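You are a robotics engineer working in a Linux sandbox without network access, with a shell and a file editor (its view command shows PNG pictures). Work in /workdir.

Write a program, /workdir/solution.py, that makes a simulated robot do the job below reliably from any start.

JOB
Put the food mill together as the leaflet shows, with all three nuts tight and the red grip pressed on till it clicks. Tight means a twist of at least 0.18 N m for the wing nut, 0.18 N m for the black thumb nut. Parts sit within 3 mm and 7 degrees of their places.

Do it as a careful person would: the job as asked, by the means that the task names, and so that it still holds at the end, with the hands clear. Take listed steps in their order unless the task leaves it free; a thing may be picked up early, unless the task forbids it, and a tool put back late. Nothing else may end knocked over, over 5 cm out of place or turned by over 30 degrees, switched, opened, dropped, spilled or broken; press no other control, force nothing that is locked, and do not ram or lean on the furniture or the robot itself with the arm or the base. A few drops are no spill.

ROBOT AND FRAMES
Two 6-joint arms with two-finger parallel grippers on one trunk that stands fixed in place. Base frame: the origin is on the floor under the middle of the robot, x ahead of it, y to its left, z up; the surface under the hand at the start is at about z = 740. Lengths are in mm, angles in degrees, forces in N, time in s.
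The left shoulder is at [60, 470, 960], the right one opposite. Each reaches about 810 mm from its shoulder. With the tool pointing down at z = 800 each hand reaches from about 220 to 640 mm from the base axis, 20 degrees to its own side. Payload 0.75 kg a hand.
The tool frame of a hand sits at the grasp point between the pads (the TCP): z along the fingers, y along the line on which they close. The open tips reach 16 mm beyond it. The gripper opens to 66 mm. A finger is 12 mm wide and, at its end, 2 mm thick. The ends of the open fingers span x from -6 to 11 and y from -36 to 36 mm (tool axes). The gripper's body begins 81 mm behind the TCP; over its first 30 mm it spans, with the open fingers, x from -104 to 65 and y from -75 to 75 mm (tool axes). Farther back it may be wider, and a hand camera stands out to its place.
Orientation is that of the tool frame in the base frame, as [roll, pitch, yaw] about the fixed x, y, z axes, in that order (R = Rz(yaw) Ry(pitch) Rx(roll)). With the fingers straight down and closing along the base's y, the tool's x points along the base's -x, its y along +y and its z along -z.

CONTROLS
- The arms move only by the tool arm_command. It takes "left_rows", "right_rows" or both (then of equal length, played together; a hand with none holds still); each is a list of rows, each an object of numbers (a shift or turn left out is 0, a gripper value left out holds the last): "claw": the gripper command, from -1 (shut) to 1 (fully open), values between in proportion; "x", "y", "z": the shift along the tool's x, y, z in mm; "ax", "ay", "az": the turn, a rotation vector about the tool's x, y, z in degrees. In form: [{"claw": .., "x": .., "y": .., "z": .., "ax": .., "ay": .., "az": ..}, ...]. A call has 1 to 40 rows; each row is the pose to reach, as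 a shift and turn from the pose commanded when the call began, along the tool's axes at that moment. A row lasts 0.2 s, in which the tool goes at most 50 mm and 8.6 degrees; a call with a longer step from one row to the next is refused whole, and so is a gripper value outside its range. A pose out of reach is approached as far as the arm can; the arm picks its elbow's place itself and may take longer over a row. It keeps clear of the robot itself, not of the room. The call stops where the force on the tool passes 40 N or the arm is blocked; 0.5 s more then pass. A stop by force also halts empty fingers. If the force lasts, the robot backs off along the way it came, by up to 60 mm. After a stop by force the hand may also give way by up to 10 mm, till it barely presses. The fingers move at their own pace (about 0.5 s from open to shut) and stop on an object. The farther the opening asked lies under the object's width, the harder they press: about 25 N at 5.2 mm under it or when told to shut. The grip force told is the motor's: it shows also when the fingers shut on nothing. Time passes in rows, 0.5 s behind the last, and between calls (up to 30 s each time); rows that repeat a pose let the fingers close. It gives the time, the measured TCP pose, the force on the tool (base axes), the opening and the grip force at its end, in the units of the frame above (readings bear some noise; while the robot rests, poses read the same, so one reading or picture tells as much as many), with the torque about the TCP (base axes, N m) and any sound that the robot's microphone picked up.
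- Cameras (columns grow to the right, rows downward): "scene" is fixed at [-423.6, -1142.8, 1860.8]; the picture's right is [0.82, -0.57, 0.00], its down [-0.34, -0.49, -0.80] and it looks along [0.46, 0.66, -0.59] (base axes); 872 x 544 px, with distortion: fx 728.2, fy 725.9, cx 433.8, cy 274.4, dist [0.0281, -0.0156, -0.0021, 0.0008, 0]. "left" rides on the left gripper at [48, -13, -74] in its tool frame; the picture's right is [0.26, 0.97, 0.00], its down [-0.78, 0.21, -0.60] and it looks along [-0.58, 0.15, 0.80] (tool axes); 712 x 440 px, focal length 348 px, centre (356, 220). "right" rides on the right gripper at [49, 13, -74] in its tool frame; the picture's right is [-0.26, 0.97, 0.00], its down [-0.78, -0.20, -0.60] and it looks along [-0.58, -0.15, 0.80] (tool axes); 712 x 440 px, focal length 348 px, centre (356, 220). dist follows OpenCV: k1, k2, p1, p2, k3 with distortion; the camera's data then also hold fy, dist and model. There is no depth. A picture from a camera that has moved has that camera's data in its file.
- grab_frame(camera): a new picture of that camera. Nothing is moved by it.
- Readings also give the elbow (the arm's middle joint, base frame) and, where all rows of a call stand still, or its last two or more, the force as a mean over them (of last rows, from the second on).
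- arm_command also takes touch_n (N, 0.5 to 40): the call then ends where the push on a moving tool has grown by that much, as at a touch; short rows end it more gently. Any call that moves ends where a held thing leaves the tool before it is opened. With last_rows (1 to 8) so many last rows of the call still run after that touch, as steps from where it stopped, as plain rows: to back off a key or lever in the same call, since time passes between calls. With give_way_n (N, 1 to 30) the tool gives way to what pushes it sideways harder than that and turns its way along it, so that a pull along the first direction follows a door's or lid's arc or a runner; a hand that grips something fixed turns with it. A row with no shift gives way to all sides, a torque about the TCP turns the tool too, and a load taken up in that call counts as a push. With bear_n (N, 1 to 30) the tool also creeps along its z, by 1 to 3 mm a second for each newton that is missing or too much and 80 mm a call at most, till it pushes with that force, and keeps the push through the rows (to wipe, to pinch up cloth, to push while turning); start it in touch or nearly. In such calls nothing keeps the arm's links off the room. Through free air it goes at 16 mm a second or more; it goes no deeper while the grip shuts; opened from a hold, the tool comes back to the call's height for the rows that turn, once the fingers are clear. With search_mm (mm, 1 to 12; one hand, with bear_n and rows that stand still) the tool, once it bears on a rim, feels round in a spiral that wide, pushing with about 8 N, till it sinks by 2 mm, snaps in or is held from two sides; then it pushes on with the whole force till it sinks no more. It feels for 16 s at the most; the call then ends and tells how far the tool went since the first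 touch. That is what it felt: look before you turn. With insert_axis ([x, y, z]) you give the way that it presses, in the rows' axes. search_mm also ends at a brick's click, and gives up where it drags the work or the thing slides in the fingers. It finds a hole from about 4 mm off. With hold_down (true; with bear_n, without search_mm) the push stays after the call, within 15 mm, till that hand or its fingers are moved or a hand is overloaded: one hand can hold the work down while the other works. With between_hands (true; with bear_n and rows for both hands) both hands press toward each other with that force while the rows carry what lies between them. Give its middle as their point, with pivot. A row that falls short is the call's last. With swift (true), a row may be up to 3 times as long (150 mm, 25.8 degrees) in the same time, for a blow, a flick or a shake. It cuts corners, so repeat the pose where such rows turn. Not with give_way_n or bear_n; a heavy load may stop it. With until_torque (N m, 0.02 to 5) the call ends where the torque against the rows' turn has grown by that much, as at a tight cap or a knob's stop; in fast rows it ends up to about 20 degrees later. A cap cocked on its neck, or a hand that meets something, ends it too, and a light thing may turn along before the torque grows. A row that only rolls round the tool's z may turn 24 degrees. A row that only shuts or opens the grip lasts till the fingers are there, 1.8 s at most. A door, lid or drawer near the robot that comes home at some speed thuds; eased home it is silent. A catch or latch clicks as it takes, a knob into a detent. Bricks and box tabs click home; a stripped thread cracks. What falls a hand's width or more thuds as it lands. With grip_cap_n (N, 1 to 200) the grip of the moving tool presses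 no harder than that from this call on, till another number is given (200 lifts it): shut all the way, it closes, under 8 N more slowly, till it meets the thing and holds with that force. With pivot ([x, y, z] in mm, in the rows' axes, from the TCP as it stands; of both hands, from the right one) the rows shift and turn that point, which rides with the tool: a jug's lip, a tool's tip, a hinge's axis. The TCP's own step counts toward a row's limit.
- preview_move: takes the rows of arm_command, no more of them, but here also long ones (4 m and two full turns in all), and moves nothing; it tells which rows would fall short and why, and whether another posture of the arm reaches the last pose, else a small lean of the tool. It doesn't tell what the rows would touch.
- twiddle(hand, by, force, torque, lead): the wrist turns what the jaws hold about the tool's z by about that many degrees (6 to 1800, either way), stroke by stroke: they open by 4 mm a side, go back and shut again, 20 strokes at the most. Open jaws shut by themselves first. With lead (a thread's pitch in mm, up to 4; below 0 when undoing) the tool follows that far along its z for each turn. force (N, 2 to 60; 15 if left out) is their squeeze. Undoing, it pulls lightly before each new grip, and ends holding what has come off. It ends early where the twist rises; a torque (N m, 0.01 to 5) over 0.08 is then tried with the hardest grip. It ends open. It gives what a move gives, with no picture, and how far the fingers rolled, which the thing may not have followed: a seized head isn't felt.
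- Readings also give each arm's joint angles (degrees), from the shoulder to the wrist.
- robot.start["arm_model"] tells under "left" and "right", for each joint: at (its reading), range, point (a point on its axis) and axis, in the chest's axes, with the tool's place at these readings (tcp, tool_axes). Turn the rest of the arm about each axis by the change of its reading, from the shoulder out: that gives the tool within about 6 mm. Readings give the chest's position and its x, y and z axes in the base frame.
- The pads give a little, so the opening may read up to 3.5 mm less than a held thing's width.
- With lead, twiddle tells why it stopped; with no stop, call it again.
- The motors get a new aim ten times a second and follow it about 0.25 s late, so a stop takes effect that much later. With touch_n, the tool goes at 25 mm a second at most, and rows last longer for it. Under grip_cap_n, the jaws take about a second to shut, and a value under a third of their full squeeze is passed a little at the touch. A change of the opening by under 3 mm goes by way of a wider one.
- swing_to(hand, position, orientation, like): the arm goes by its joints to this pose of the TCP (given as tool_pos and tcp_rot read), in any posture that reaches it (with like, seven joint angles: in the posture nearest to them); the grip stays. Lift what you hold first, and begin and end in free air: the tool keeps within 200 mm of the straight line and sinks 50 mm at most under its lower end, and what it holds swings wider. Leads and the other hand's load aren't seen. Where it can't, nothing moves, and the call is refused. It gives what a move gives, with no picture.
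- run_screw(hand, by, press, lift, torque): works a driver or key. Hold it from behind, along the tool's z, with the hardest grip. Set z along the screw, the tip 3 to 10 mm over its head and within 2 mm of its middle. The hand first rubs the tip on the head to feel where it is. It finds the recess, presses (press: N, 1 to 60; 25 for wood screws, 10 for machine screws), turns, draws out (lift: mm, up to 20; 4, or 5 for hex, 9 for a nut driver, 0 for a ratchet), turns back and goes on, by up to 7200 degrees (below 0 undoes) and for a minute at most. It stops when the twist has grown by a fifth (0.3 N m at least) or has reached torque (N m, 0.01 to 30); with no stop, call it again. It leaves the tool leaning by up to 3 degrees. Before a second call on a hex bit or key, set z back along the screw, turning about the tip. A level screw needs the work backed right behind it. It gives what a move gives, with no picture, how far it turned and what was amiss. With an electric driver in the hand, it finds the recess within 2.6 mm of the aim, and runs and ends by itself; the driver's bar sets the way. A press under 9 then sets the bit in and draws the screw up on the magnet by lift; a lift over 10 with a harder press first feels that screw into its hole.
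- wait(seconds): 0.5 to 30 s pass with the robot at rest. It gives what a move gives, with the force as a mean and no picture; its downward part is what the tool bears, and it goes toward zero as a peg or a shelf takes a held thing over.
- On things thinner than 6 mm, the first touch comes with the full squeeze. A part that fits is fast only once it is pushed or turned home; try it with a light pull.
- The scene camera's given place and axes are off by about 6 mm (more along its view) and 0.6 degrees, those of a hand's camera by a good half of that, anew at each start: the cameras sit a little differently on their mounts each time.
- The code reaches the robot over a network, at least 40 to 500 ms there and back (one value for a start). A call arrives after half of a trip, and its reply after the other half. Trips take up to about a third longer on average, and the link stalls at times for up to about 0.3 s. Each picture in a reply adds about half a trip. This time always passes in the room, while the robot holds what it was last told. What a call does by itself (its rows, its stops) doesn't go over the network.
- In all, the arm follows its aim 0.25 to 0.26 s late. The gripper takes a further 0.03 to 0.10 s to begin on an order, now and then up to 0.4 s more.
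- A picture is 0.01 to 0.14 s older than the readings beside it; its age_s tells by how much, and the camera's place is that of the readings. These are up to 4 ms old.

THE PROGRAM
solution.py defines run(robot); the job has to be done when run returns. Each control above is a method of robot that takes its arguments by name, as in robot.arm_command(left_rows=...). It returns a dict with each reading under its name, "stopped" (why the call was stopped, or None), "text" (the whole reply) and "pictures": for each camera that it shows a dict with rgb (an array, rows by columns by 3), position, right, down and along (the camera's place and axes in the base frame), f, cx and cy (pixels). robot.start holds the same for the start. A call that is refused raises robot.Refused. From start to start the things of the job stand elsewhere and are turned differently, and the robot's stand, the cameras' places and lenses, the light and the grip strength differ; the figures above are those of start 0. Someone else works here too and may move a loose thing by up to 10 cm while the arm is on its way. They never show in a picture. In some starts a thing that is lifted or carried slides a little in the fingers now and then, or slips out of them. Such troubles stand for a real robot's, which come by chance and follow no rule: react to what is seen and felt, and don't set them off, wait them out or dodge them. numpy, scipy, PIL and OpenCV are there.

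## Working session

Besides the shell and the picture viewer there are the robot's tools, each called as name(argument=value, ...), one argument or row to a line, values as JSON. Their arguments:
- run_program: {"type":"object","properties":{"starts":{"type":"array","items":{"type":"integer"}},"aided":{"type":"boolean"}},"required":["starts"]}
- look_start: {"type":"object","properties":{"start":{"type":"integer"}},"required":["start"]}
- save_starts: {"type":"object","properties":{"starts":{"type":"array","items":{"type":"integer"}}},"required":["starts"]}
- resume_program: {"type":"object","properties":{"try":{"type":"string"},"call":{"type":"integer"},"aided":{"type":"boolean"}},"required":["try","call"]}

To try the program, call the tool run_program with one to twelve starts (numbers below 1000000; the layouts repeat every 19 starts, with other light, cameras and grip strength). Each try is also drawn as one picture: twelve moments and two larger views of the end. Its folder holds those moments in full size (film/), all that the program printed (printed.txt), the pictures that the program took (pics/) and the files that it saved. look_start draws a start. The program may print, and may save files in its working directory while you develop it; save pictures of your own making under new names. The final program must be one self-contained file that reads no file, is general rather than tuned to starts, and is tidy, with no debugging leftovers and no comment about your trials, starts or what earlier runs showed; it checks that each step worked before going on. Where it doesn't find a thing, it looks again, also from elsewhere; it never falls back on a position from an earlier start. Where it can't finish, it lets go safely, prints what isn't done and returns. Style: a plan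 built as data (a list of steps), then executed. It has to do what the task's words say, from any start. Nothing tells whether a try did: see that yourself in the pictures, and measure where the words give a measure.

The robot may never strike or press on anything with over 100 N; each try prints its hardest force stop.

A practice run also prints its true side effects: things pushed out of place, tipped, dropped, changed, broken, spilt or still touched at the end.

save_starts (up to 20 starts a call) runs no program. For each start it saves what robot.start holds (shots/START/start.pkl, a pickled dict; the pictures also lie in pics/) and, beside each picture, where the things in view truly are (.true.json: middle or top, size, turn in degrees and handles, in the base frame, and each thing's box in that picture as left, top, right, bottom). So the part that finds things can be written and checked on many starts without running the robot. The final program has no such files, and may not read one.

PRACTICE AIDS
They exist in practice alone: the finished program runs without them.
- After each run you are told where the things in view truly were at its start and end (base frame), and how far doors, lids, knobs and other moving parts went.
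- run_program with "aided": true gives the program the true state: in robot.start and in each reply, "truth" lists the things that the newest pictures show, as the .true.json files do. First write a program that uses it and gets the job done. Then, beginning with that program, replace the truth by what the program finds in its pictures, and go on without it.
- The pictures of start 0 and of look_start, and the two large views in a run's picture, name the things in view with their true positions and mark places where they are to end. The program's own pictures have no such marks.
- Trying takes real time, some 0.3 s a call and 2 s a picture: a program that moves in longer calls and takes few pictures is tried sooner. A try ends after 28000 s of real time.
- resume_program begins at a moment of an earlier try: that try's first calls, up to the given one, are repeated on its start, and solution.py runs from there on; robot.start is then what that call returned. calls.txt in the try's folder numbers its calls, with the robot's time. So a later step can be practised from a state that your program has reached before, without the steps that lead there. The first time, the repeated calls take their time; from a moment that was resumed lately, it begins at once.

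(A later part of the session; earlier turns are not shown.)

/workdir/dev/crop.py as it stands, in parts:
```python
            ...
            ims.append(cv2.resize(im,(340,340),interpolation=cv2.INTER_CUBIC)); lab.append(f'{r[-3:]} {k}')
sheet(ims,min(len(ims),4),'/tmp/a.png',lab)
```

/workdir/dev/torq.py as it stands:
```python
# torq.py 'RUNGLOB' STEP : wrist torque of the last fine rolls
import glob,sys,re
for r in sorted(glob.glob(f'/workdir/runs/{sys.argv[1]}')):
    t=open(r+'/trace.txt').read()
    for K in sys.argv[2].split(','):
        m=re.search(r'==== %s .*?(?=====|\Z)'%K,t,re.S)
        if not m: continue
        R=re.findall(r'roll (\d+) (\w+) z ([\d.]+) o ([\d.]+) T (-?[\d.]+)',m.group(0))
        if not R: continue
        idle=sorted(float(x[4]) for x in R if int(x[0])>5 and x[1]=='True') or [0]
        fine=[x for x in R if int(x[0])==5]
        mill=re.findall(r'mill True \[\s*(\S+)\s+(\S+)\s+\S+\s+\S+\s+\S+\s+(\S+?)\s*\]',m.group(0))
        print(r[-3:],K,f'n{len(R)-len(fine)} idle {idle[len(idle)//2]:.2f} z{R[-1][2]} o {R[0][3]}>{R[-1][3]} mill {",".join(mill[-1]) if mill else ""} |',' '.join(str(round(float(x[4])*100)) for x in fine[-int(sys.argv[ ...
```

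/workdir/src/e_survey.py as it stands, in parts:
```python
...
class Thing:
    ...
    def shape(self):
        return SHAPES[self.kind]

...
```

run_program(
  starts=[188,189,190,191,192,193,194,195,196,197,198,199],
)

```text
start 188: the program ran to its end; ended at 1398 s after 641 calls; force stops 0; side effects: none; picture: runs/044_start188/film.png
truly, at the start (base frame, mm): food mill hopper middle [476.0, 50.0, 806.0], turned -90.0 degrees; sieve disc middle [453.0, 276.0, 758.0], turned -135.0 degrees; mill paddle middle [587.0, 257.0, 800.0], turned 179.0 degrees; spacer sleeve middle [322.0, 472.0, 761.0], turned -39.0 degrees; bridge bar middle [570.0, -323.0, 752.0], turned 98.0 degrees; mill crank middle [386.0, -181.0, 761.0], turned -99.0 degrees; wing nut middle [555.0, -121.0, 757.0], turned 1.0 degrees; wing nut middle [503.0, -79.0, 746.0], turned -3.0 degrees; black thumb nut middle [433.0, -115.0, 757.0], turned 20.0 degrees; red crank grip middle [474.0, -394.0, 759.0], turned -89.0 degrees; blue drying board middle [468.0, -204.0, 744.0], turned -87.0 degrees; blue drying board middle [479.0, 306.0, 753.0], turned -91.0 degrees
truly, at the end (base frame, mm): food mill hopper middle [397.0, 58.0, 806.0], turned -94.0 degrees; sieve disc middle [358.0, 60.0, 794.0], turned -167.0 degrees; mill paddle middle [358.0, 60.0, 838.0], turned -149.0 degrees; spacer sleeve middle [358.0, 61.0, 830.0], turned 8.0 degrees; bridge bar middle [359.0, 60.0, 856.0], turned -95.0 degrees; mill crank middle [378.0, 33.0, 876.0], turned -54.0 degrees; wing nut middle [366.0, 167.0, 868.0], turned 25.0 degrees; wing nut middle [350.0, -45.0, 868.0], turned -52.0 degrees; black thumb nut middle [358.0, 60.0, 886.0], turned -10.0 degrees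; red crank grip middle [399.0, 5.0, 891.0], turned -23.0 degrees; blue drying board middle [480.0, 306.0, 753.0], turned -91.0 degrees
The food mill is put together.

start 189: the program ran to its end; ended at 1254 s after 632 calls; force stops 0; side effects: none; picture: runs/044_start189/film.png
truly, at the start (base frame, mm): food mill hopper middle [524.0, 49.0, 806.0], turned 89.0 degrees; sieve disc middle [308.0, 268.0, 758.0], turned -152.0 degrees; mill paddle middle [515.0, 457.0, 792.0], turned -111.0 degrees; spacer sleeve middle [375.0, 399.0, 770.0], turned -17.0 degrees; bridge bar middle [498.0, -402.0, 744.0], turned 150.0 degrees; mill crank middle [326.0, -13.0, 752.0], turned -96.0 degrees; wing nut middle [347.0, -158.0, 757.0], turned 121.0 degrees; wing nut middle [387.0, -273.0, 757.0], turned 140.0 degrees; black thumb nut middle [412.0, -104.0, 757.0], turned 4.0 degrees; red crank grip middle [321.0, 96.0, 759.0], turned -172.0 degrees; blue drying board middle [485.0, -201.0, 744.0], turned -88.0 degrees; blue drying board middle [460.0, 314.0, 753.0], turned -93.0 degrees
truly, at the end (base frame, mm): food mill hopper middle [313.0, 45.0, 806.0], turned 92.0 degrees; sieve disc middle [351.0, 47.0, 794.0], turned -177.0 degrees; mill paddle middle [352.0, 46.0, 838.0], turned -146.0 degrees; spacer sleeve middle [353.0, 46.0, 830.0], turned -24.0 degrees; bridge bar middle [352.0, 46.0, 856.0], turned -88.0 degrees; mill crank middle [374.0, 19.0, 875.0], turned -51.0 degrees; wing nut middle [348.0, 152.0, 868.0], turned 36.0 degrees; wing nut middle [354.0, -60.0, 868.0], turned 132.0 degrees; black thumb nut middle [353.0, 45.0, 887.0], turned -107.0 degrees; red crank grip middle [396.0, -8.0, 889.0], turned -105.0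 degrees; blue drying board middle [460.0, 314.0, 753.0], turned -93.0 degrees
The food mill is put together.

start 190: the program ran to its end; ended at 1267 s after 638 calls; force stops 0; side effects: none; picture: runs/044_start190/film.png
truly, at the start (base frame, mm): food mill hopper middle [420.0, 100.0, 806.0], turned -93.0 degrees; sieve disc middle [290.0, 323.0, 758.0], turned 27.0 degrees; mill paddle middle [465.0, 413.0, 800.0], turned 11.0 degrees; spacer sleeve middle [352.0, 427.0, 770.0], turned 28.0 degrees; bridge bar middle [334.0, -300.0, 751.0], turned -55.0 degrees; mill crank middle [332.0, -114.0, 761.0], turned 148.0 degrees; wing nut middle [564.0, -270.0, 749.0], turned 145.0 degrees; wing nut middle [265.0, -67.0, 757.0], turned 90.0 degrees; black thumb nut middle [452.0, -165.0, 757.0], turned 29.0 degrees; red crank grip middle [537.0, -69.0, 768.0], turned 115.0 degrees; blue drying board middle [398.0, -163.0, 744.0], turned -89.0 degrees; blue drying board middle [406.0, 370.0, 753.0], turned -90.0 degrees
truly, at the end (base frame, mm): food mill hopper middle [422.0, 106.0, 806.0], turned -94.0 degrees; sieve disc middle [382.0, 108.0, 794.0], turned 22.0 degrees; mill paddle middle [382.0, 107.0, 838.0], turned 38.0 degrees; spacer sleeve middle [381.0, 108.0, 830.0], turned 95.0 degrees; bridge bar middle [383.0, 108.0, 856.0], turned 87.0 degrees; mill crank middle [404.0, 83.0, 876.0], turned -48.0 degrees; wing nut middle [376.0, 2.0, 868.0], turned -169.0 degrees; wing nut middle [390.0, 214.0, 868.0], turned 30.0 degrees; black thumb nut middle [382.0, 107.0, 886.0], turned -31.0 degrees; red crank grip middle [428.0, 57.0, 891.0], turned 130.0 degrees; blue drying board middle [406.0, 370.0, 753.0], turned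 -90.0 degrees
lay the disc in the hopper: the disc is gone from the fingers
lay the disc in the hopper: something slipped out of the left hand
set the crank on the square: the crank does not sit in its place
The food mill is put together.

start 191: the program ran to its end; ended at 1387 s after 598 calls; force stops 0; side effects: none; picture: runs/044_start191/film.png
truly, at the start (base frame, mm): food mill hopper middle [483.0, 18.0, 806.0], turned -86.0 degrees; sieve disc middle [318.0, 280.0, 758.0], turned 105.0 degrees; mill paddle middle [602.0, 234.0, 800.0], turned -50.0 degrees; spacer sleeve middle [426.0, 401.0, 751.0], turned 2.0 degrees; bridge bar middle [488.0, -478.0, 744.0], turned -4.0 degrees; mill crank middle [312.0, -192.0, 761.0], turned -151.0 degrees; wing nut middle [494.0, -152.0, 752.0], turned 91.0 degrees; wing nut middle [492.0, -255.0, 757.0], turned 166.0 degrees; black thumb nut middle [280.0, -54.0, 748.0], turned 17.0 degrees; red crank grip middle [436.0, -267.0, 768.0], turned 95.0 degrees; blue drying board middle [463.0, -266.0, 744.0], turned -88.0 degrees; blue drying board middle [456.0, 270.0, 753.0], turned -90.0 degrees
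truly, at the end (base frame, mm): food mill hopper middle [438.0, 33.0, 806.0], turned -95.0 degrees; sieve disc middle [399.0, 36.0, 794.0], turned 84.0 degrees; mill paddle middle [399.0, 36.0, 838.0], turned -4.0 degrees; spacer sleeve middle [399.0, 36.0, 830.0], turned -2.0 degrees; bridge bar middle [400.0, 37.0, 856.0], turned -95.0 degrees; mill crank middle [366.0, 36.0, 876.0], turned -178.0 degrees; wing nut middle [408.0, 142.0, 868.0], turned 16.0 degrees; wing nut middle [390.0, -69.0, 868.0], turned 172.0 degrees; black thumb nut middle [399.0, 37.0, 886.0], turned -32.0 degrees; red crank grip middle [331.0, 35.0, 891.0], turned 140.0 degrees; blue drying board middle [456.0, 270.0, 753.0], turned -90.0 degrees; blue drying board middle [464.0, -266.0, 744.0], turned -88.0 degrees
The food mill is put together.

start 192: the program ran to its end; ended at 1372 s after 626 calls; force stops 0; side effects: none; picture: runs/044_start192/film.png
truly, at the start (base frame, mm): food mill hopper middle [400.0, 34.0, 806.0], turned 88.0 degrees; sieve disc middle [363.0, 384.0, 758.0], turned -118.0 degrees; mill paddle middle [538.0, 241.0, 800.0], turned 93.0 degrees; spacer sleeve middle [598.0, 75.0, 761.0], turned -167.0 degrees; bridge bar middle [486.0, -397.0, 744.0], turned 18.0 degrees; mill crank middle [418.0, -290.0, 761.0], turned 3.0 degrees; wing nut middle [431.0, -91.0, 746.0], turned 173.0 degrees; wing nut middle [368.0, -150.0, 757.0], turned 99.0 degrees; black thumb nut middle [375.0, -207.0, 757.0], turned 10.0 degrees; red crank grip middle [314.0, -307.0, 768.0], turned -173.0 degrees; blue drying board middle [448.0, -216.0, 744.0], turned -92.0 degrees; blue drying board middle [491.0, 321.0, 753.0], turned -79.0 degrees
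truly, at the end (base frame, mm): food mill hopper middle [329.0, 62.0, 806.0], turned 89.0 degrees; sieve disc middle [366.0, 62.0, 794.0], turned -165.0 degrees; mill paddle middle [367.0, 61.0, 838.0], turned 119.0 degrees; bridge bar middle [367.0, 62.0, 856.0], turned -91.0 degrees; mill crank middle [386.0, 33.0, 876.0], turned -56.0 degrees; wing nut middle [366.0, -45.0, 868.0], turned 94.0 degrees; wing nut middle [369.0, 167.0, 868.0], turned -2.0 degrees; black thumb nut middle [368.0, 60.0, 887.0], turned -90.0 degrees; red crank grip middle [406.0, 4.0, 890.0], turned -99.0 degrees; blue drying board middle [491.0, 321.0, 753.0], turned -79.0 degrees
The food mill is put together.

start 193: the program ran to its end; ended at 1738 s after 728 calls; force stops 0; side effects: none; picture: runs/044_start193/film.png
truly, at the start (base frame, mm): food mill hopper middle [476.0, 100.0, 806.0], turned -90.0 degrees; sieve disc middle [365.0, 312.0, 758.0], turned 7.0 degrees; mill paddle middle [518.0, 458.0, 800.0], turned -94.0 degrees; spacer sleeve middle [648.0, 204.0, 761.0], turned -96.0 degrees; bridge bar middle [482.0, -302.0, 751.0], turned 79.0 degrees; mill crank middle [575.0, -73.0, 761.0], turned 26.0 degrees; wing nut middle [333.0, -315.0, 748.0], turned 160.0 degrees; wing nut middle [305.0, 67.0, 748.0], turned 1.0 degrees; black thumb nut middle [350.0, -128.0, 757.0], turned -81.0 degrees; red crank grip middle [290.0, 136.0, 759.0], turned -180.0 degrees; blue drying board middle [440.0, -155.0, 744.0], turned -92.0 degrees; blue drying board middle [450.0, 374.0, 753.0], turned -85.0 degrees
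truly, at the end (base frame, mm): food mill hopper middle [456.0, 78.0, 806.0], turned -88.0 degrees; sieve disc middle [417.0, 77.0, 794.0], turned -24.0 degrees; mill paddle middle [417.0, 76.0, 838.0], turned 118.0 degrees; bridge bar middle [417.0, 76.0, 856.0], turned -87.0 degrees; mill crank middle [436.0, 48.0, 876.0], turned -56.0 degrees; wing nut middle [422.0, -30.0, 868.0], turned -99.0 degrees; wing nut middle [413.0, 182.0, 868.0], turned 61.0 degrees; black thumb nut middle [417.0, 75.0, 886.0], turned 146.0 degrees; red crank grip middle [455.0, 19.0, 890.0], turned 153.0 degrees; blue drying board middle [451.0, 374.0, 753.0], turned -85.0 degrees
screw on the second wing nut: the second wing nut does not sit in its place
screw on the thumb nut: the fingers slip on the thumb nut
The food mill is put together.

start 194: the program ran to its end; ended at 1305 s after 601 calls; force stops 0; side effects: none; picture: runs/044_start194/film.png
truly, at the start (base frame, mm): food mill hopper middle [521.0, 122.0, 806.0], turned 91.0 degrees; sieve disc middle [627.0, 444.0, 758.0], turned 107.0 degrees; mill paddle middle [481.0, 505.0, 793.0], turned -147.0 degrees; spacer sleeve middle [341.0, 267.0, 761.0], turned -11.0 degrees; bridge bar middle [519.0, -231.0, 753.0], turned -1.0 degrees; mill crank middle [509.0, -56.0, 761.0], turned -100.0 degrees; wing nut middle [394.0, -322.0, 748.0], turned 10.0 degrees; wing nut middle [601.0, -132.0, 757.0], turned -137.0 degrees; black thumb nut middle [578.0, -276.0, 754.0], turned -93.0 degrees; red crank grip middle [517.0, -327.0, 759.0], turned 37.0 degrees; blue drying board middle [520.0, -161.0, 744.0], turned -91.0 degrees
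truly, at the end (base frame, mm): food mill hopper middle [376.0, 54.0, 806.0], turned 91.0 degrees; sieve disc middle [413.0, 54.0, 794.0], turned 49.0 degrees; mill paddle middle [415.0, 54.0, 838.0], turned -133.0 degrees; spacer sleeve middle [415.0, 55.0, 830.0], turned 81.0 degrees; bridge bar middle [414.0, 54.0, 856.0], turned 91.0 degrees; mill crank middle [442.0, 33.0, 875.0], turned -38.0 degrees; wing nut middle [413.0, 161.0, 868.0], turned -74.0 degrees; wing nut middle [416.0, -51.0, 868.0], turned -164.0 degrees; black thumb nut middle [416.0, 53.0, 887.0], turned -17.0 degrees; red crank grip middle [470.0, 11.0, 889.0], turned 33.0 degrees; blue drying board middle [535.0, 369.0, 753.0], turned -92.0 degrees
The food mill is put together.

start 195: the program ran to its end; ended at 1221 s after 619 calls; force stops 0; side effects: none; picture: runs/044_start195/film.png
truly, at the start (base frame, mm): food mill hopper middle [476.0, 50.0, 806.0], turned -90.0 degrees; sieve disc middle [329.0, 289.0, 758.0], turned 123.0 degrees; mill paddle middle [395.0, 484.0, 791.0], turned -46.0 degrees; spacer sleeve middle [635.0, 287.0, 761.0], turned -41.0 degrees; bridge bar middle [388.0, -218.0, 753.0], turned -79.0 degrees; mill crank middle [300.0, 45.0, 752.0], turned 77.0 degrees; wing nut middle [663.0, -190.0, 748.0], turned 70.0 degrees; wing nut middle [469.0, -141.0, 757.0], turned -175.0 degrees; black thumb nut middle [500.0, -344.0, 748.0], turned -12.0 degrees; red crank grip middle [280.0, -149.0, 753.0], turned -88.0 degrees; blue drying board middle [456.0, 320.0, 753.0], turned -90.0 degrees; blue drying board middle [456.0, -220.0, 744.0], turned -90.0 degrees
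truly, at the end (base frame, mm): food mill hopper middle [403.0, 27.0, 806.0], turned -92.0 degrees; sieve disc middle [364.0, 29.0, 794.0], turned 89.0 degrees; mill paddle middle [364.0, 29.0, 838.0], turned 28.0 degrees; spacer sleeve middle [364.0, 29.0, 830.0], turned 104.0 degrees; bridge bar middle [364.0, 30.0, 856.0], turned -92.0 degrees; mill crank middle [382.0, 1.0, 876.0], turned -57.0 degrees; wing nut middle [368.0, 135.0, 868.0], turned 17.0 degrees; wing nut middle [360.0, -77.0, 868.0], turned 141.0 degrees; black thumb nut middle [364.0, 29.0, 886.0], turned 6.0 degrees; red crank grip middle [401.0, -28.0, 891.0], turned 172.0 degrees; blue drying board middle [456.0, 320.0, 753.0], turned -90.0 degrees
The food mill is put together.

start 196: the program ran to its end; ended at 1580 s after 626 calls; force stops 0; side effects: none; picture: runs/044_start196/film.png
truly, at the start (base frame, mm): food mill hopper middle [409.0, 0.0, 806.0], turned 94.0 degrees; sieve disc middle [340.0, 241.0, 758.0], turned 90.0 degrees; mill paddle middle [390.0, 465.0, 791.0], turned -67.0 degrees; spacer sleeve middle [345.0, 319.0, 770.0], turned 145.0 degrees; bridge bar middle [635.0, -336.0, 751.0], turned -160.0 degrees; mill crank middle [612.0, -196.0, 761.0], turned -26.0 degrees; wing nut middle [296.0, -152.0, 746.0], turned 31.0 degrees; wing nut middle [341.0, -430.0, 748.0], turned -112.0 degrees; black thumb nut middle [463.0, -204.0, 757.0], turned 36.0 degrees; red crank grip middle [606.0, -87.0, 759.0], turned -152.0 degrees; blue drying board middle [456.0, -270.0, 744.0], turned -90.0 degrees; blue drying board middle [496.0, 264.0, 753.0], turned -90.0 degrees
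truly, at the end (base frame, mm): food mill hopper middle [346.0, 26.0, 806.0], turned 96.0 degrees; sieve disc middle [385.0, 31.0, 794.0], turned 130.0 degrees; mill paddle middle [385.0, 31.0, 838.0], turned 26.0 degrees; spacer sleeve middle [384.0, 30.0, 830.0], turned -140.0 degrees; bridge bar middle [385.0, 31.0, 856.0], turned -83.0 degrees; mill crank middle [355.0, 13.0, 876.0], turned -149.0 degrees; wing nut middle [397.0, -75.0, 868.0], turned -38.0 degrees; wing nut middle [373.0, 136.0, 868.0], turned -130.0 degrees; black thumb nut middle [384.0, 30.0, 887.0], turned 134.0 degrees; red crank grip middle [326.0, -5.0, 890.0], turned -123.0 degrees; blue drying board middle [457.0, -269.0, 744.0], turned -90.0 degrees
The food mill is put together.

start 197: the program ran to its end; ended at 1531 s after 692 calls; force stops 0; side effects: none; picture: runs/044_start197/film.png
truly, at the start (base frame, mm): food mill hopper middle [510.0, 104.0, 806.0], turned -89.0 degrees; sieve disc middle [388.0, 413.0, 758.0], turned -172.0 degrees; mill paddle middle [642.0, 383.0, 800.0], turned 144.0 degrees; spacer sleeve middle [553.0, 460.0, 770.0], turned -65.0 degrees; bridge bar middle [474.0, -310.0, 750.0], turned -68.0 degrees; mill crank middle [369.0, -86.0, 761.0], turned -160.0 degrees; wing nut middle [600.0, -248.0, 757.0], turned -144.0 degrees; wing nut middle [634.0, -205.0, 757.0], turned 170.0 degrees; black thumb nut middle [621.0, -69.0, 754.0], turned 161.0 degrees; red crank grip middle [334.0, -200.0, 768.0], turned -24.0 degrees; blue drying board middle [492.0, -163.0, 744.0], turned -100.0 degrees; blue drying board middle [520.0, 371.0, 753.0], turned -92.0 degrees
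truly, at the end (base frame, mm): food mill hopper middle [440.0, 63.0, 806.0], turned -91.0 degrees; sieve disc middle [400.0, 63.0, 794.0], turned 129.0 degrees; mill paddle middle [401.0, 63.0, 838.0], turned -144.0 degrees; spacer sleeve middle [401.0, 63.0, 830.0], turned -11.0 degrees; bridge bar middle [401.0, 64.0, 856.0], turned 89.0 degrees; mill crank middle [423.0, 38.0, 876.0], turned -49.0 degrees; wing nut middle [400.0, -42.0, 868.0], turned -150.0 degrees; wing nut middle [404.0, 170.0, 868.0], turned -151.0 degrees; black thumb nut middle [401.0, 63.0, 886.0], turned -23.0 degrees; red crank grip middle [446.0, 12.0, 891.0], turned -67.0 degrees; blue drying board middle [520.0, 371.0, 753.0], turned -92.0 degrees
screw on the second wing nut: something slipped out of the left hand
The food mill is put together.

start 198: the program ran to its end; ended at 1366 s after 614 calls; force stops 0; side effects: none; picture: runs/044_start198/film.png
truly, at the start (base frame, mm): food mill hopper middle [476.0, 0.0, 806.0], turned -90.0 degrees; sieve disc middle [448.0, 216.0, 758.0], turned -79.0 degrees; mill paddle middle [355.0, 384.0, 792.0], turned -149.0 degrees; spacer sleeve middle [485.0, 338.0, 770.0], turned -85.0 degrees; bridge bar middle [406.0, -407.0, 749.0], turned 15.0 degrees; mill crank middle [291.0, -189.0, 759.0], turned -64.0 degrees; wing nut middle [296.0, -103.0, 748.0], turned -7.0 degrees; wing nut middle [507.0, -143.0, 748.0], turned -169.0 degrees; black thumb nut middle [650.0, -215.0, 748.0], turned 160.0 degrees; red crank grip middle [601.0, -333.0, 768.0], turned 167.0 degrees; blue drying board middle [456.0, -270.0, 744.0], turned -90.0 degrees; blue drying board middle [467.0, 265.0, 753.0], turned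 -82.0 degrees
truly, at the end (base frame, mm): food mill hopper middle [412.0, 26.0, 806.0], turned -94.0 degrees; sieve disc middle [371.0, 29.0, 794.0], turned -115.0 degrees; mill paddle middle [372.0, 29.0, 838.0], turned -150.0 degrees; spacer sleeve middle [372.0, 29.0, 830.0], turned -66.0 degrees; bridge bar middle [372.0, 29.0, 856.0], turned -94.0 degrees; mill crank middle [392.0, 1.0, 876.0], turned -55.0 degrees; wing nut middle [381.0, 135.0, 868.0], turned -120.0 degrees; wing nut middle [365.0, -77.0, 868.0], turned 174.0 degrees; black thumb nut middle [372.0, 28.0, 887.0], turned 175.0 degrees; blue drying board middle [456.0, -270.0, 744.0], turned -90.0 degrees; blue drying board middle [467.0, 265.0, 753.0], turned -82.0 degrees
lay the bar over shaft and studs: the bar has moved
The food mill is put together.

start 199: the program ran to its end; ended at 1587 s after 767 calls; force stops 0; side effects: none; picture: runs/044_start199/film.png
truly, at the start (base frame, mm): food mill hopper middle [516.0, 95.0, 806.0], turned -87.0 degrees; sieve disc middle [412.0, 327.0, 758.0], turned 32.0 degrees; mill paddle middle [609.0, 418.0, 800.0], turned 113.0 degrees; spacer sleeve middle [470.0, 433.0, 770.0], turned -174.0 degrees; bridge bar middle [579.0, -299.0, 751.0], turned -119.0 degrees; mill crank middle [694.0, -147.0, 758.0], turned 12.0 degrees; wing nut middle [619.0, -129.0, 757.0], turned 123.0 degrees; wing nut middle [558.0, -84.0, 757.0], turned -97.0 degrees; black thumb nut middle [322.0, -147.0, 748.0], turned 49.0 degrees; red crank grip middle [475.0, -352.0, 759.0], turned -131.0 degrees; blue drying board middle [514.0, -158.0, 744.0], turned -92.0 degrees; blue drying board middle [531.0, 360.0, 753.0], turned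 -84.0 degrees
truly, at the end (base frame, mm): food mill hopper middle [436.0, 63.0, 806.0], turned -82.0 degrees; sieve disc middle [397.0, 58.0, 794.0], turned 11.0 degrees; mill paddle middle [397.0, 58.0, 838.0], turned 9.0 degrees; spacer sleeve middle [396.0, 57.0, 830.0], turned 39.0 degrees; bridge bar middle [397.0, 58.0, 856.0], turned -82.0 degrees; mill crank middle [364.0, 49.0, 876.0], turned -165.0 degrees; wing nut middle [383.0, 162.0, 868.0], turned -148.0 degrees; black thumb nut middle [397.0, 58.0, 886.0], turned -164.0 degrees; red crank grip middle [331.0, 40.0, 891.0], turned -118.0 degrees; blue drying board middle [531.0, 360.0, 753.0], turned -84.0 degrees
set the crank on the square: the crank did not go on to its seat
set the crank on the square: something slipped out of the right hand
The food mill is put together.
```

```bash
cd /workdir; cp solution.py data/solution_044.py; ls runs/044_start198 runs/044_start198/film; ls runs/044_start198/pics | tail -8; tail -12 runs/044_start198/calls.txt | cut -c1-250
```

```text
runs/044_start198:
calls.txt
film
film.png
pics
printed.txt
solution.py

runs/044_start198/film:
00_0s.png
01_34s.png
02_80s.png
03_147s.png
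04_211s.png
05_298s.png
06_467s.png
07_658s.png
08_863s.png
09_1010s.png
10_1184s.png
11_1366s.png
650_right.json
650_right.png
660_right.json
660_right.png
667_right.json
667_right.png
669_right.json
669_right.png
603 1338.5 s grab_frame
604 1339.9 s arm_command
605 1343.3 s arm_command
606 1344.5 s arm_command
607 1346.7 s arm_command
608 1348.4 s arm_command
609 1351.2 s arm_command
610 1351.5 s grab_frame
611 1356.2 s arm_command
612 1356.4 s grab_frame
613 1365.1 s arm_command
614 1366.0 s swing_to
```

```bash
cd /workdir; cat > /tmp/sheet.py <<'EOF'
import glob,sys,cv2,numpy as np
rows=[]
for s in sys.argv[2:]:
    d=f'/workdir/runs/{sys.argv[1]}_start{s}'
    ps=sorted(glob.glob(d+'/pics/*.png')+glob.glob(d+'/pics/*.jpg'),key=lambda p:int(p.split('/')[-1].split('_')[0]))[-2:]
    ims=[cv2.resize(cv2.imread(p),(560,346)) for p in ps]
    sc=cv2.imread(sorted(glob.glob(d+'/film/*.png'))[-1]); h,w=sc.shape[:2]
    c=sc[int(.36*h):int(.68*h),int(.35*w):int(.55*w)]
    ims.append(cv2.resize(c,(346,346),interpolation=cv2.INTER_CUBIC))
    r=np.hstack(ims); cv2.putText(r,s,(8,28),0,1,(0,255,255),2); rows.append(r)
cv2.imwrite('/tmp/a.png',np.vstack(rows))
EOF
python /tmp/sheet.py 044 192 193 198 199
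```

```text
(no output)
```

View /tmp/a.png

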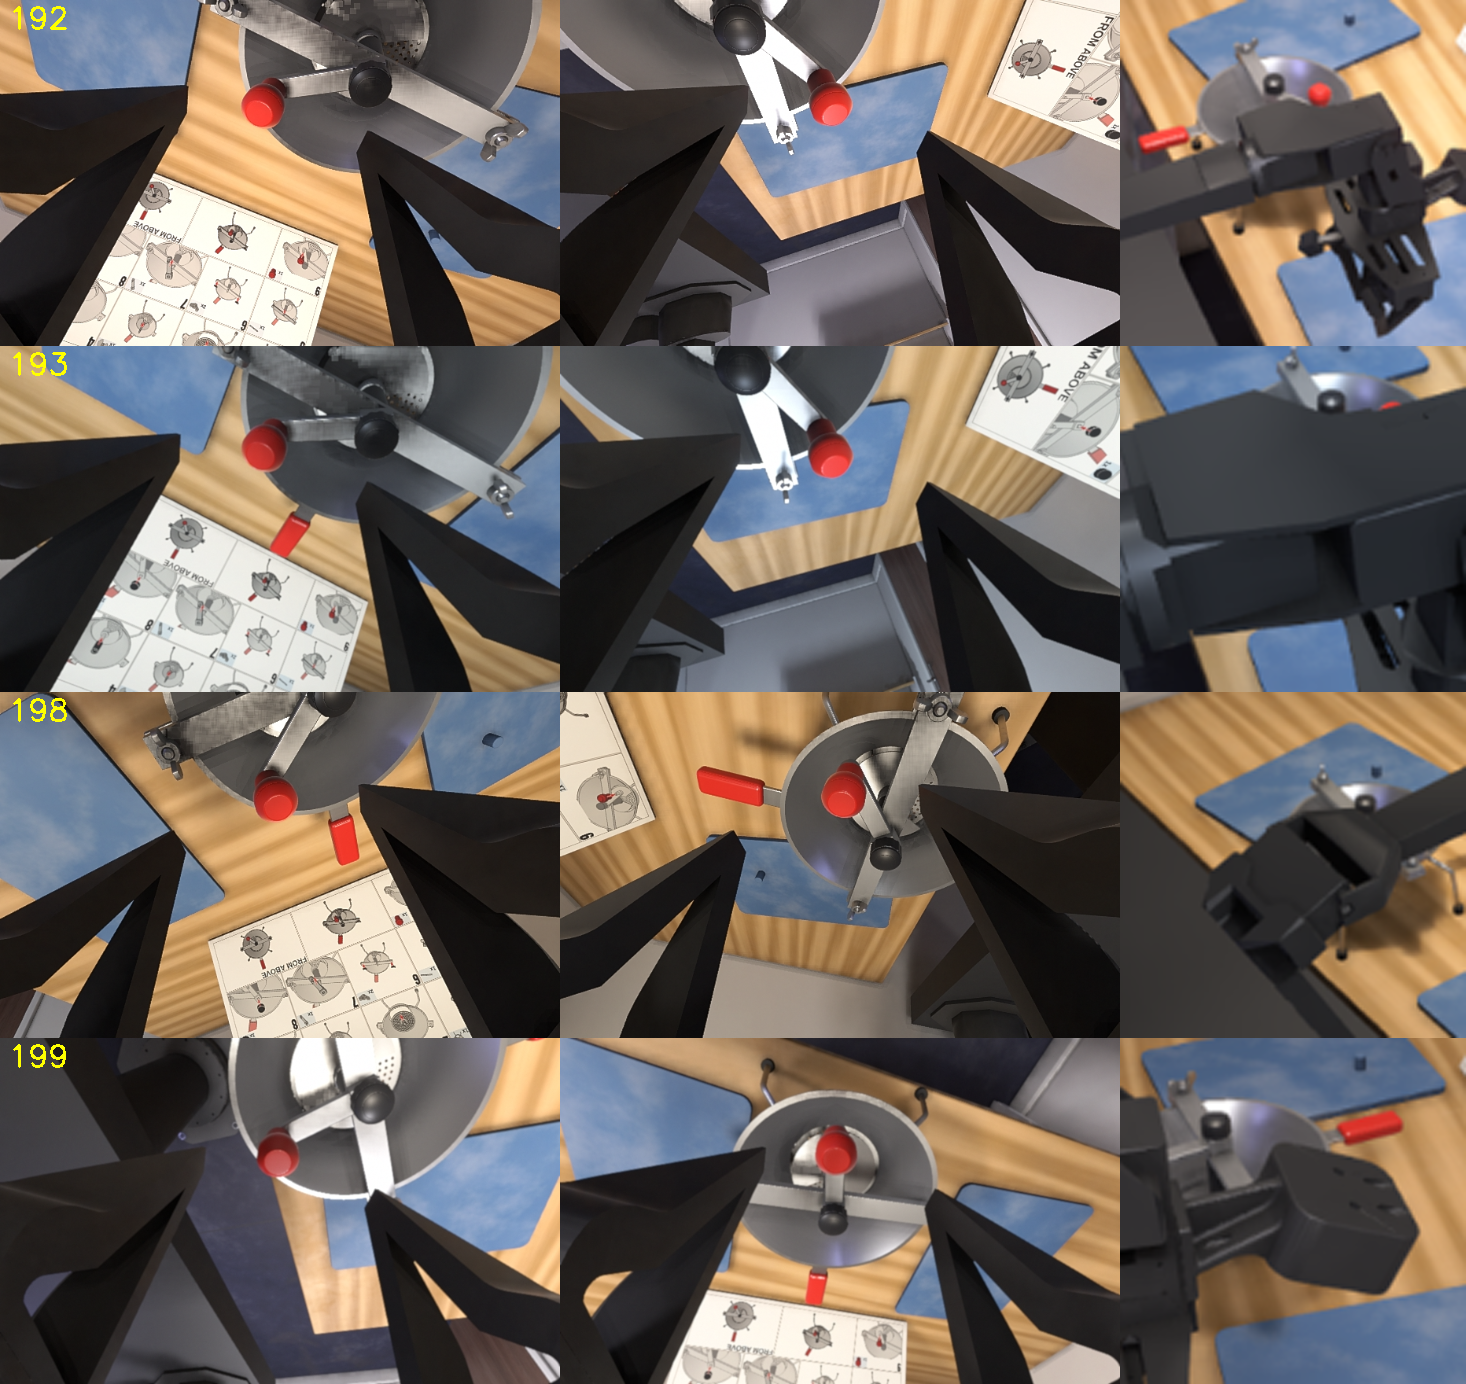

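```bash
cd /workdir; ls runs/044_start199/pics | grep png | wc -l; ls runs/044_start199/pics | grep png | tail -30 | tr '\n' ' '; cat > /tmp/sheet2.py <<'EOF'
import glob,sys,cv2,numpy as np
d=f'/workdir/runs/{sys.argv[1]}'
ps=sorted(glob.glob(d+'/pics/*.png'),key=lambda p:int(p.split('/')[-1].split('_')[0]))
a,b=int(sys.argv[2]),int(sys.argv[3])
ps=ps[a:b or None]
ims=[]
for p in ps:
    im=cv2.resize(cv2.imread(p),(400,247),interpolation=cv2.INTER_AREA); cv2.putText(im,p.split('/')[-1][:-4],(6,20),0,.6,(0,255,255),2); ims.append(im)
while len(ims)%4: ims.append(0*ims[0])
cv2.imwrite(sys.argv[4],np.vstack([np.hstack(ims[k:k+4]) for k in range(0,len(ims),4)]))
EOF
python /tmp/sheet2.py 044_start199 -16 0 /tmp/a.png; python /tmp/sheet2.py 044_start192 -16 0 /tmp/b.png;  python /tmp/sheet2.py 044_start193 -16 0 /tmp/c.png
```

```text
141
656_right.png 658_right.png 660_right.png 665_right.png 668_right.png 671_right.png 682_right.png 690_left.png 692_left.png 696_right.png 700_right.png 702_right.png 707_right.png 711_right.png 714_right.png 718_right.png 725_left.png 727_left.png 734_left.png 784_left.png 786_left.png 790_right.png 793_right.png 795_right.png 801_right.png 804_right.png 807_right.png 812_right.png 823_left.png 825_left.png 
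```

View /tmp/a.png

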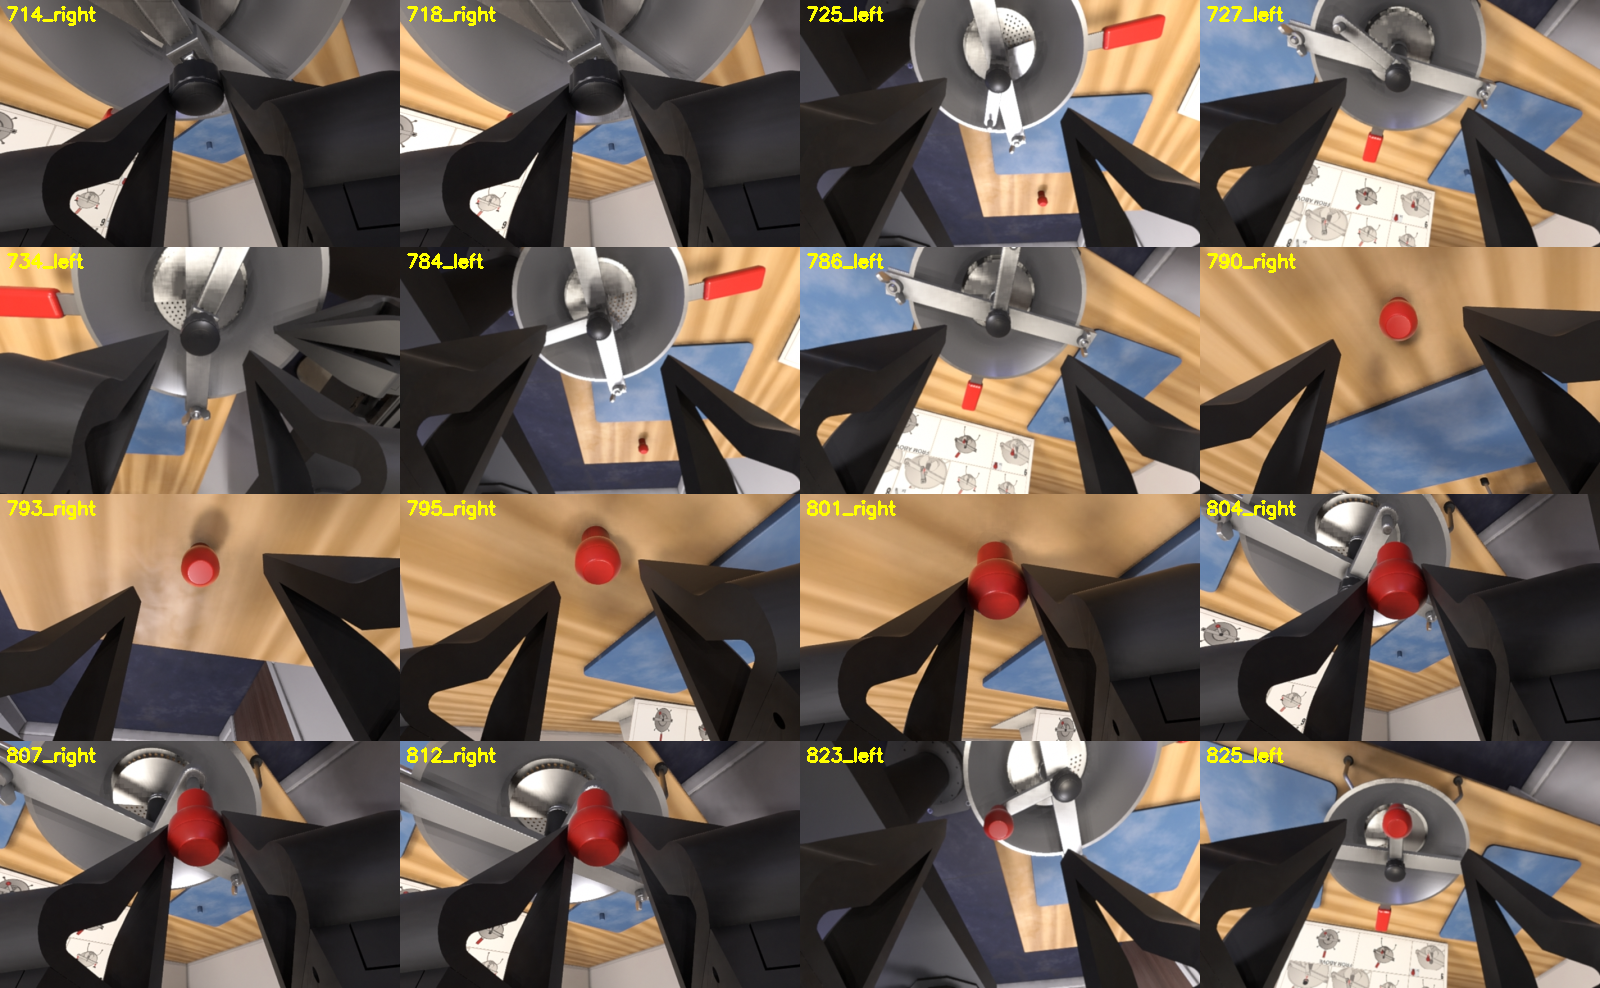

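```bash
cd /workdir; cat > /tmp/sheet3.py <<'EOF'
import glob,sys,cv2,numpy as np
rows=[]
for r in sys.argv[1:]:
    ps=sorted(glob.glob(f'/workdir/runs/{r}/pics/*.png'),key=lambda p:int(p.split('/')[-1].split('_')[0]))[-5:-2]
    ims=[]
    for p in ps:
        im=cv2.resize(cv2.imread(p)[:260,150:560],None,fx=1.25,fy=1.25,interpolation=cv2.INTER_CUBIC); cv2.putText(im,r[-3:]+' '+p.split('/')[-1][:-4],(6,20),0,.6,(0,255,255),2); ims.append(im)
    rows.append(np.hstack(ims))
cv2.imwrite('/tmp/a.png',np.vstack(rows))
EOF
python /tmp/sheet3.py 044_start192 044_start193; head -c 1500 runs/044_start192/calls.txt; cat runs/044_start192/pics/$(ls runs/044_start192/pics | tail -2 | head -1) | head -c 600
```

```text
1 0.9 s swing_to
2 3.7 s arm_command
3 4.7 s swing_to
4 5.7 s swing_to
5 8.3 s arm_command
6 8.6 s grab_frame
7 10.5 s arm_command
8 10.7 s grab_frame
9 12.4 s arm_command
10 12.6 s grab_frame
11 16.5 s arm_command
12 16.8 s grab_frame
13 19.2 s arm_command
14 19.4 s grab_frame
15 22.1 s arm_command
16 22.4 s grab_frame
17 25.9 s arm_command
18 26.1 s grab_frame
19 29.3 s arm_command
20 29.5 s grab_frame
21 34.8 s arm_command
22 37.1 s arm_command
23 38.0 s swing_to
24 39.7 s arm_command
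25 39.9 s grab_frame
26 41.6 s arm_command
27 41.9 s grab_frame
28 43.6 s arm_command
29 43.8 s grab_frame
30 47.7 s arm_command
31 47.9 s grab_frame
32 50.2 s arm_command
33 50.5 s grab_frame
34 53.2 s arm_command
35 53.4 s grab_frame
36 56.7 s arm_command
37 56.9 s grab_frame
38 60.1 s arm_command
39 60.4 s grab_frame
40 70.9 s arm_command
41 75.0 s arm_command
42 75.3 s grab_frame
43 79.5 s arm_command
44 79.7 s grab_frame
45 82.7 s arm_command
46 82.9 s grab_frame
47 86.3 s arm_command
48 86.5 s grab_frame
49 91.5 s arm_command
50 92.5 s arm_command
51 93.4 s swing_to
52 96.7 s arm_command
53 96.9 s grab_frame
54 101.1 s arm_command
55 101.3 s grab_frame
56 104.3 s arm_command
57 104.5 s grab_frame
58 107.9 s arm_command
59 108.2 s grab_frame
60 140.5 s arm_command
61 140.7 s grab_frame
62 143.5 s arm_command
63 145.3 s arm_command
64 149.8 s arm_command
65 150.1 s grab_frame
66 152.2 s arm_command
67 152.4 s grab_frame
68 153.9 s arm_command
69 155.7 s arm_command
70 157.6 s arm_command
{"position": [378.0, 125.6, 1038.6], "right": [0.9439, -0.0869, 0.3187], "down": [-0.3104, -0.563, 0.7659], "along": [0.1128, -0.8219, -0.5583], "f": 348.1, "cx": 356.0, "cy": 220.0, "age_s": 0.113}
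```

View /tmp/a.png

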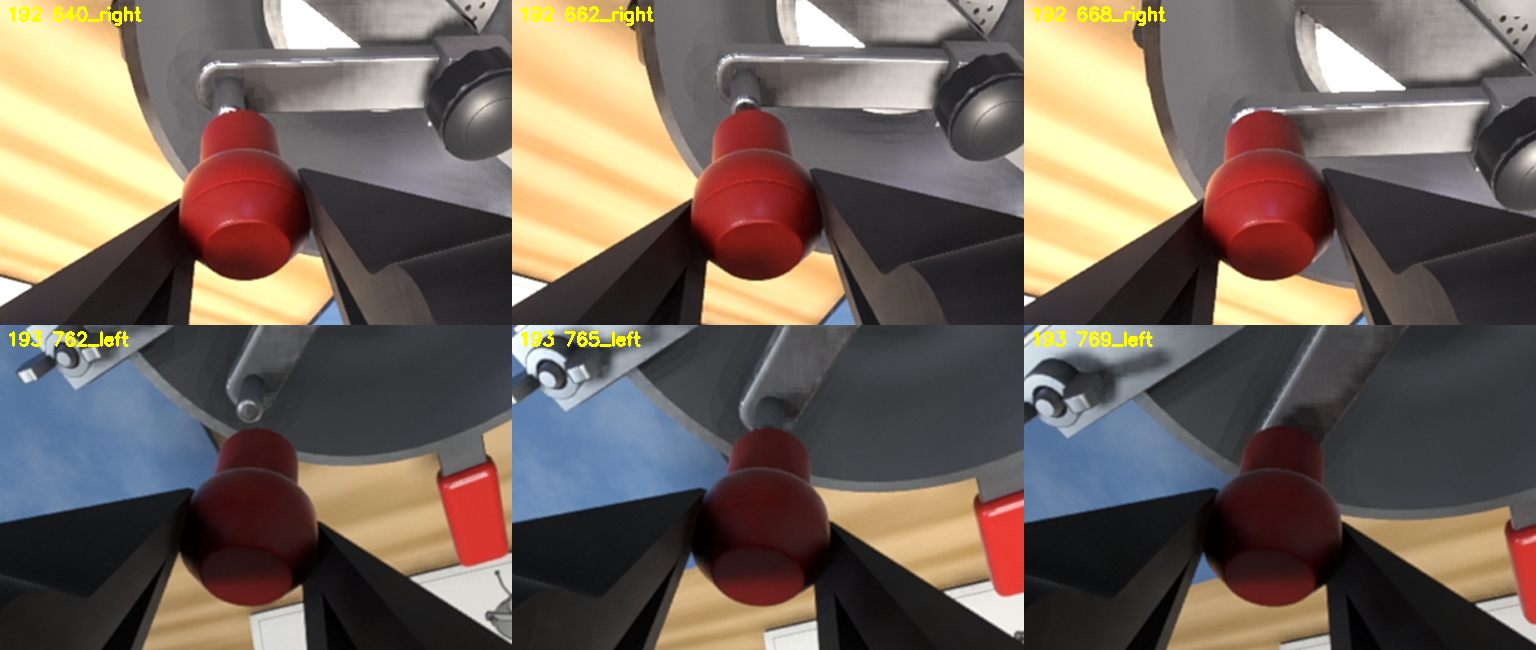

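```bash
cd /workdir; cat > /tmp/sheet4.py <<'EOF'
import glob,sys,cv2,json,numpy as np
rows=[]
for r,c in (('044_start192',(367,61,825)),('044_start193',(417,76,825))):
    ps=sorted(glob.glob(f'/workdir/runs/{r}/pics/*.png'),key=lambda p:int(p.split('/')[-1].split('_')[0]))
    ps=ps[len(ps)//2:]
    cand=[]
    for p in ps:
        j=json.load(open(p[:-4]+'.json')); d=np.array(c)-j['position']; z=d@j['along']
        if z<50: continue
        u,v=j['cx']+j['f']*(d@j['right'])/z,j['cy']+j['f']*(d@j['down'])/z
        if 150<u<560 and 30<v<190 and np.linalg.norm(d)<290: cand.append((p,u,v))
    cand=[cand[int(k)] for k in np.linspace(0,len(cand)-1,6)]
    ims=[]
    for p,u,v in cand:
        im=cv2.getRectSubPix(cv2.imread(p),(170,170),(float(u),float(v))); im=cv2.resize(im,None,fx=1.5,fy=1.5,interpolation=cv2.INTER_CUBIC)
        cv2.putText(im,r[-3:]+' '+p.split('/')[-1][:-4],(6,20),0,.55,(0,255,255),2); ims.append(im)
    rows.append(np.hstack(ims))
cv2.imwrite('/tmp/a.png',np.vstack(rows))
EOF
python /tmp/sheet4.py
```

```text
(no output)
```

View /tmp/a.png

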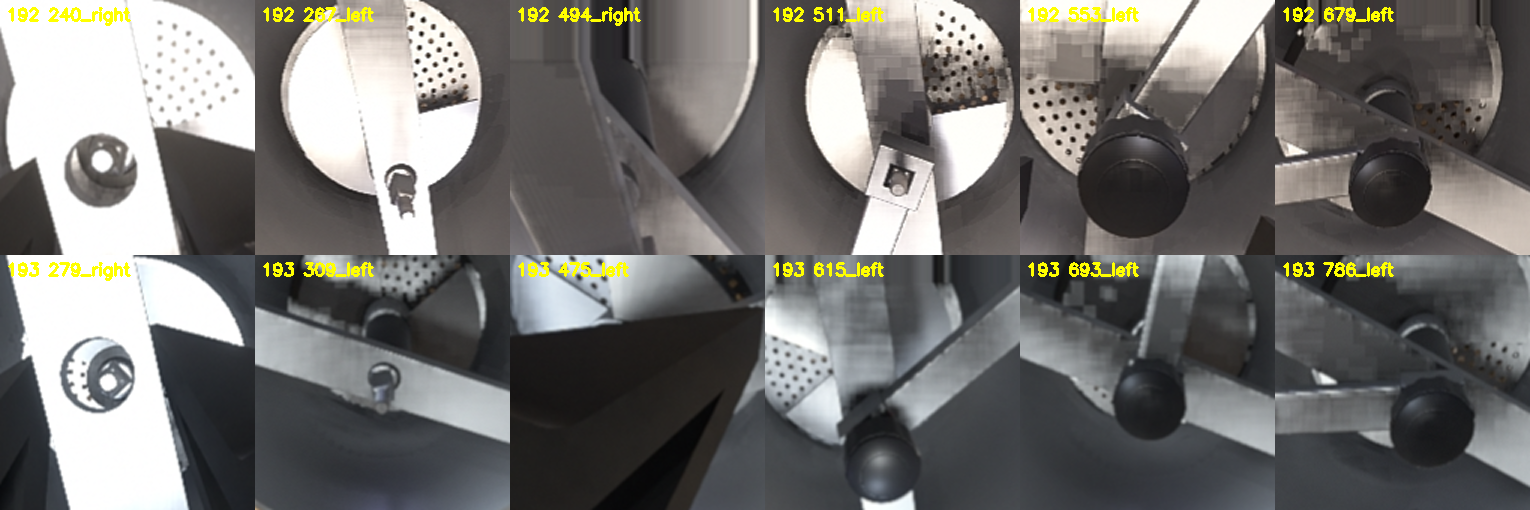

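```bash
cd /workdir; export OMP_NUM_THREADS=1; python dev/torq.py '043*' 7,8 8 | cut -c1-150; grep -il "crack" runs/043_start*/trace.txt runs/044_start*/*.txt
```

```text
176 7 n13 idle 0.04 z141.5 o 12.5>12.2 mill 1.7,0.5,-0.8 | 12 18 23 29 42 42
176 8 n13 idle 0.03 z140.1 o 12.8>12.3 mill 1.5,1.8,-1.2 | 16 42 42
177 7 n12 idle 0.05 z140.9 o 12.0>12.5 mill 3.5,-0.2,0.3 | 13 22 23 21 26 30 36
177 8 n13 idle 0.05 z140.7 o 12.9>12.2 mill 2.1,-2.1,-0.5 | 17 20 31 38
178 7 n13 idle 0.04 z138.6 o 12.9>12.1 mill 1.7,-2.,0.1 | 15 25 26 32 45
178 8 n13 idle 0.08 z141.2 o 12.8>12.4 mill 2.,1.2,-0.2 | 14 19 29 31 34 42
179 7 n13 idle 0.05 z140.3 o 12.6>12.2 mill 1.,1.7,-0.7 | 13 34 44
179 8 n13 idle 0.08 z139.8 o 13.3>12.6 mill 2.4,0.5,-1.2 | 12 21 22 26 36 32 42
180 7 n13 idle 0.05 z141.2 o 12.9>12.5 mill 0.7,0.2,-1.1 | 13 20 34 32
180 8 n13 idle 0.03 z140.6 o 13.1>12.8 mill 1.4,1.2,-1. | 1 22 41 53
181 7 n13 idle 0.04 z141.8 o 12.8>11.8 mill 0.1,0.5,0.6 | 17 28 30 33
181 8 n13 idle 0.07 z139.9 o 12.8>11.7 mill 3.3,1.4,-1.1 | 16 42 49
182 7 n13 idle 0.06 z141.6 o 12.7>12.4 mill -3.3,-1.,-0.7 | 11 17 25 25 31 36 43
182 8 n13 idle 0.05 z139.9 o 12.8>12.2 mill 3.2,4.6,-1.1 | 18 16 29 36 46
183 7 n13 idle 0.06 z140.2 o 13.1>11.9 mill 1.3,1.4,-0.7 | 17 22 26 33 40
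183 8 n13 idle 0.06 z139.5 o 12.7>11.8 mill 1.6,3.2,-1.2 | 20 23 31 34
184 7 n13 idle 0.05 z140.4 o 13.0>12.7 mill 0.2,-0.8,-0.4 | 14 19 21 26 34 34
184 8 n13 idle 0.05 z140.4 o 12.8>12.5 mill 1.,0.6,-1.3 | 3 26 36 38
185 7 n14 idle 0.05 z140.2 o 12.8>12.6 mill 1.5,-0.7,-0.5 | 11 28 28 33 32
185 8 n13 idle 0.03 z141.2 o 12.6>12.2 mill 1.7,2.5,-0.6 | 15 26 29 35
186 7 n12 idle 0.04 z140.7 o 12.9>12.2 mill 1.1,0.1,-0.9 | 12 23 31 32
186 8 n13 idle 0.07 z138.4 o 12.9>12.3 mill 1.2,1.6,-1.1 | 13 18 26 32 33
187 7 n13 idle 0.03 z139.5 o 13.2>13.1 mill 1.1,-0.9,0.1 | 8 23 29 39
187 8 n13 idle 0.06 z139.3 o 12.9>12.9 mill 2.4,2.5,-1.6 | 14 19 29 28 38 39
```

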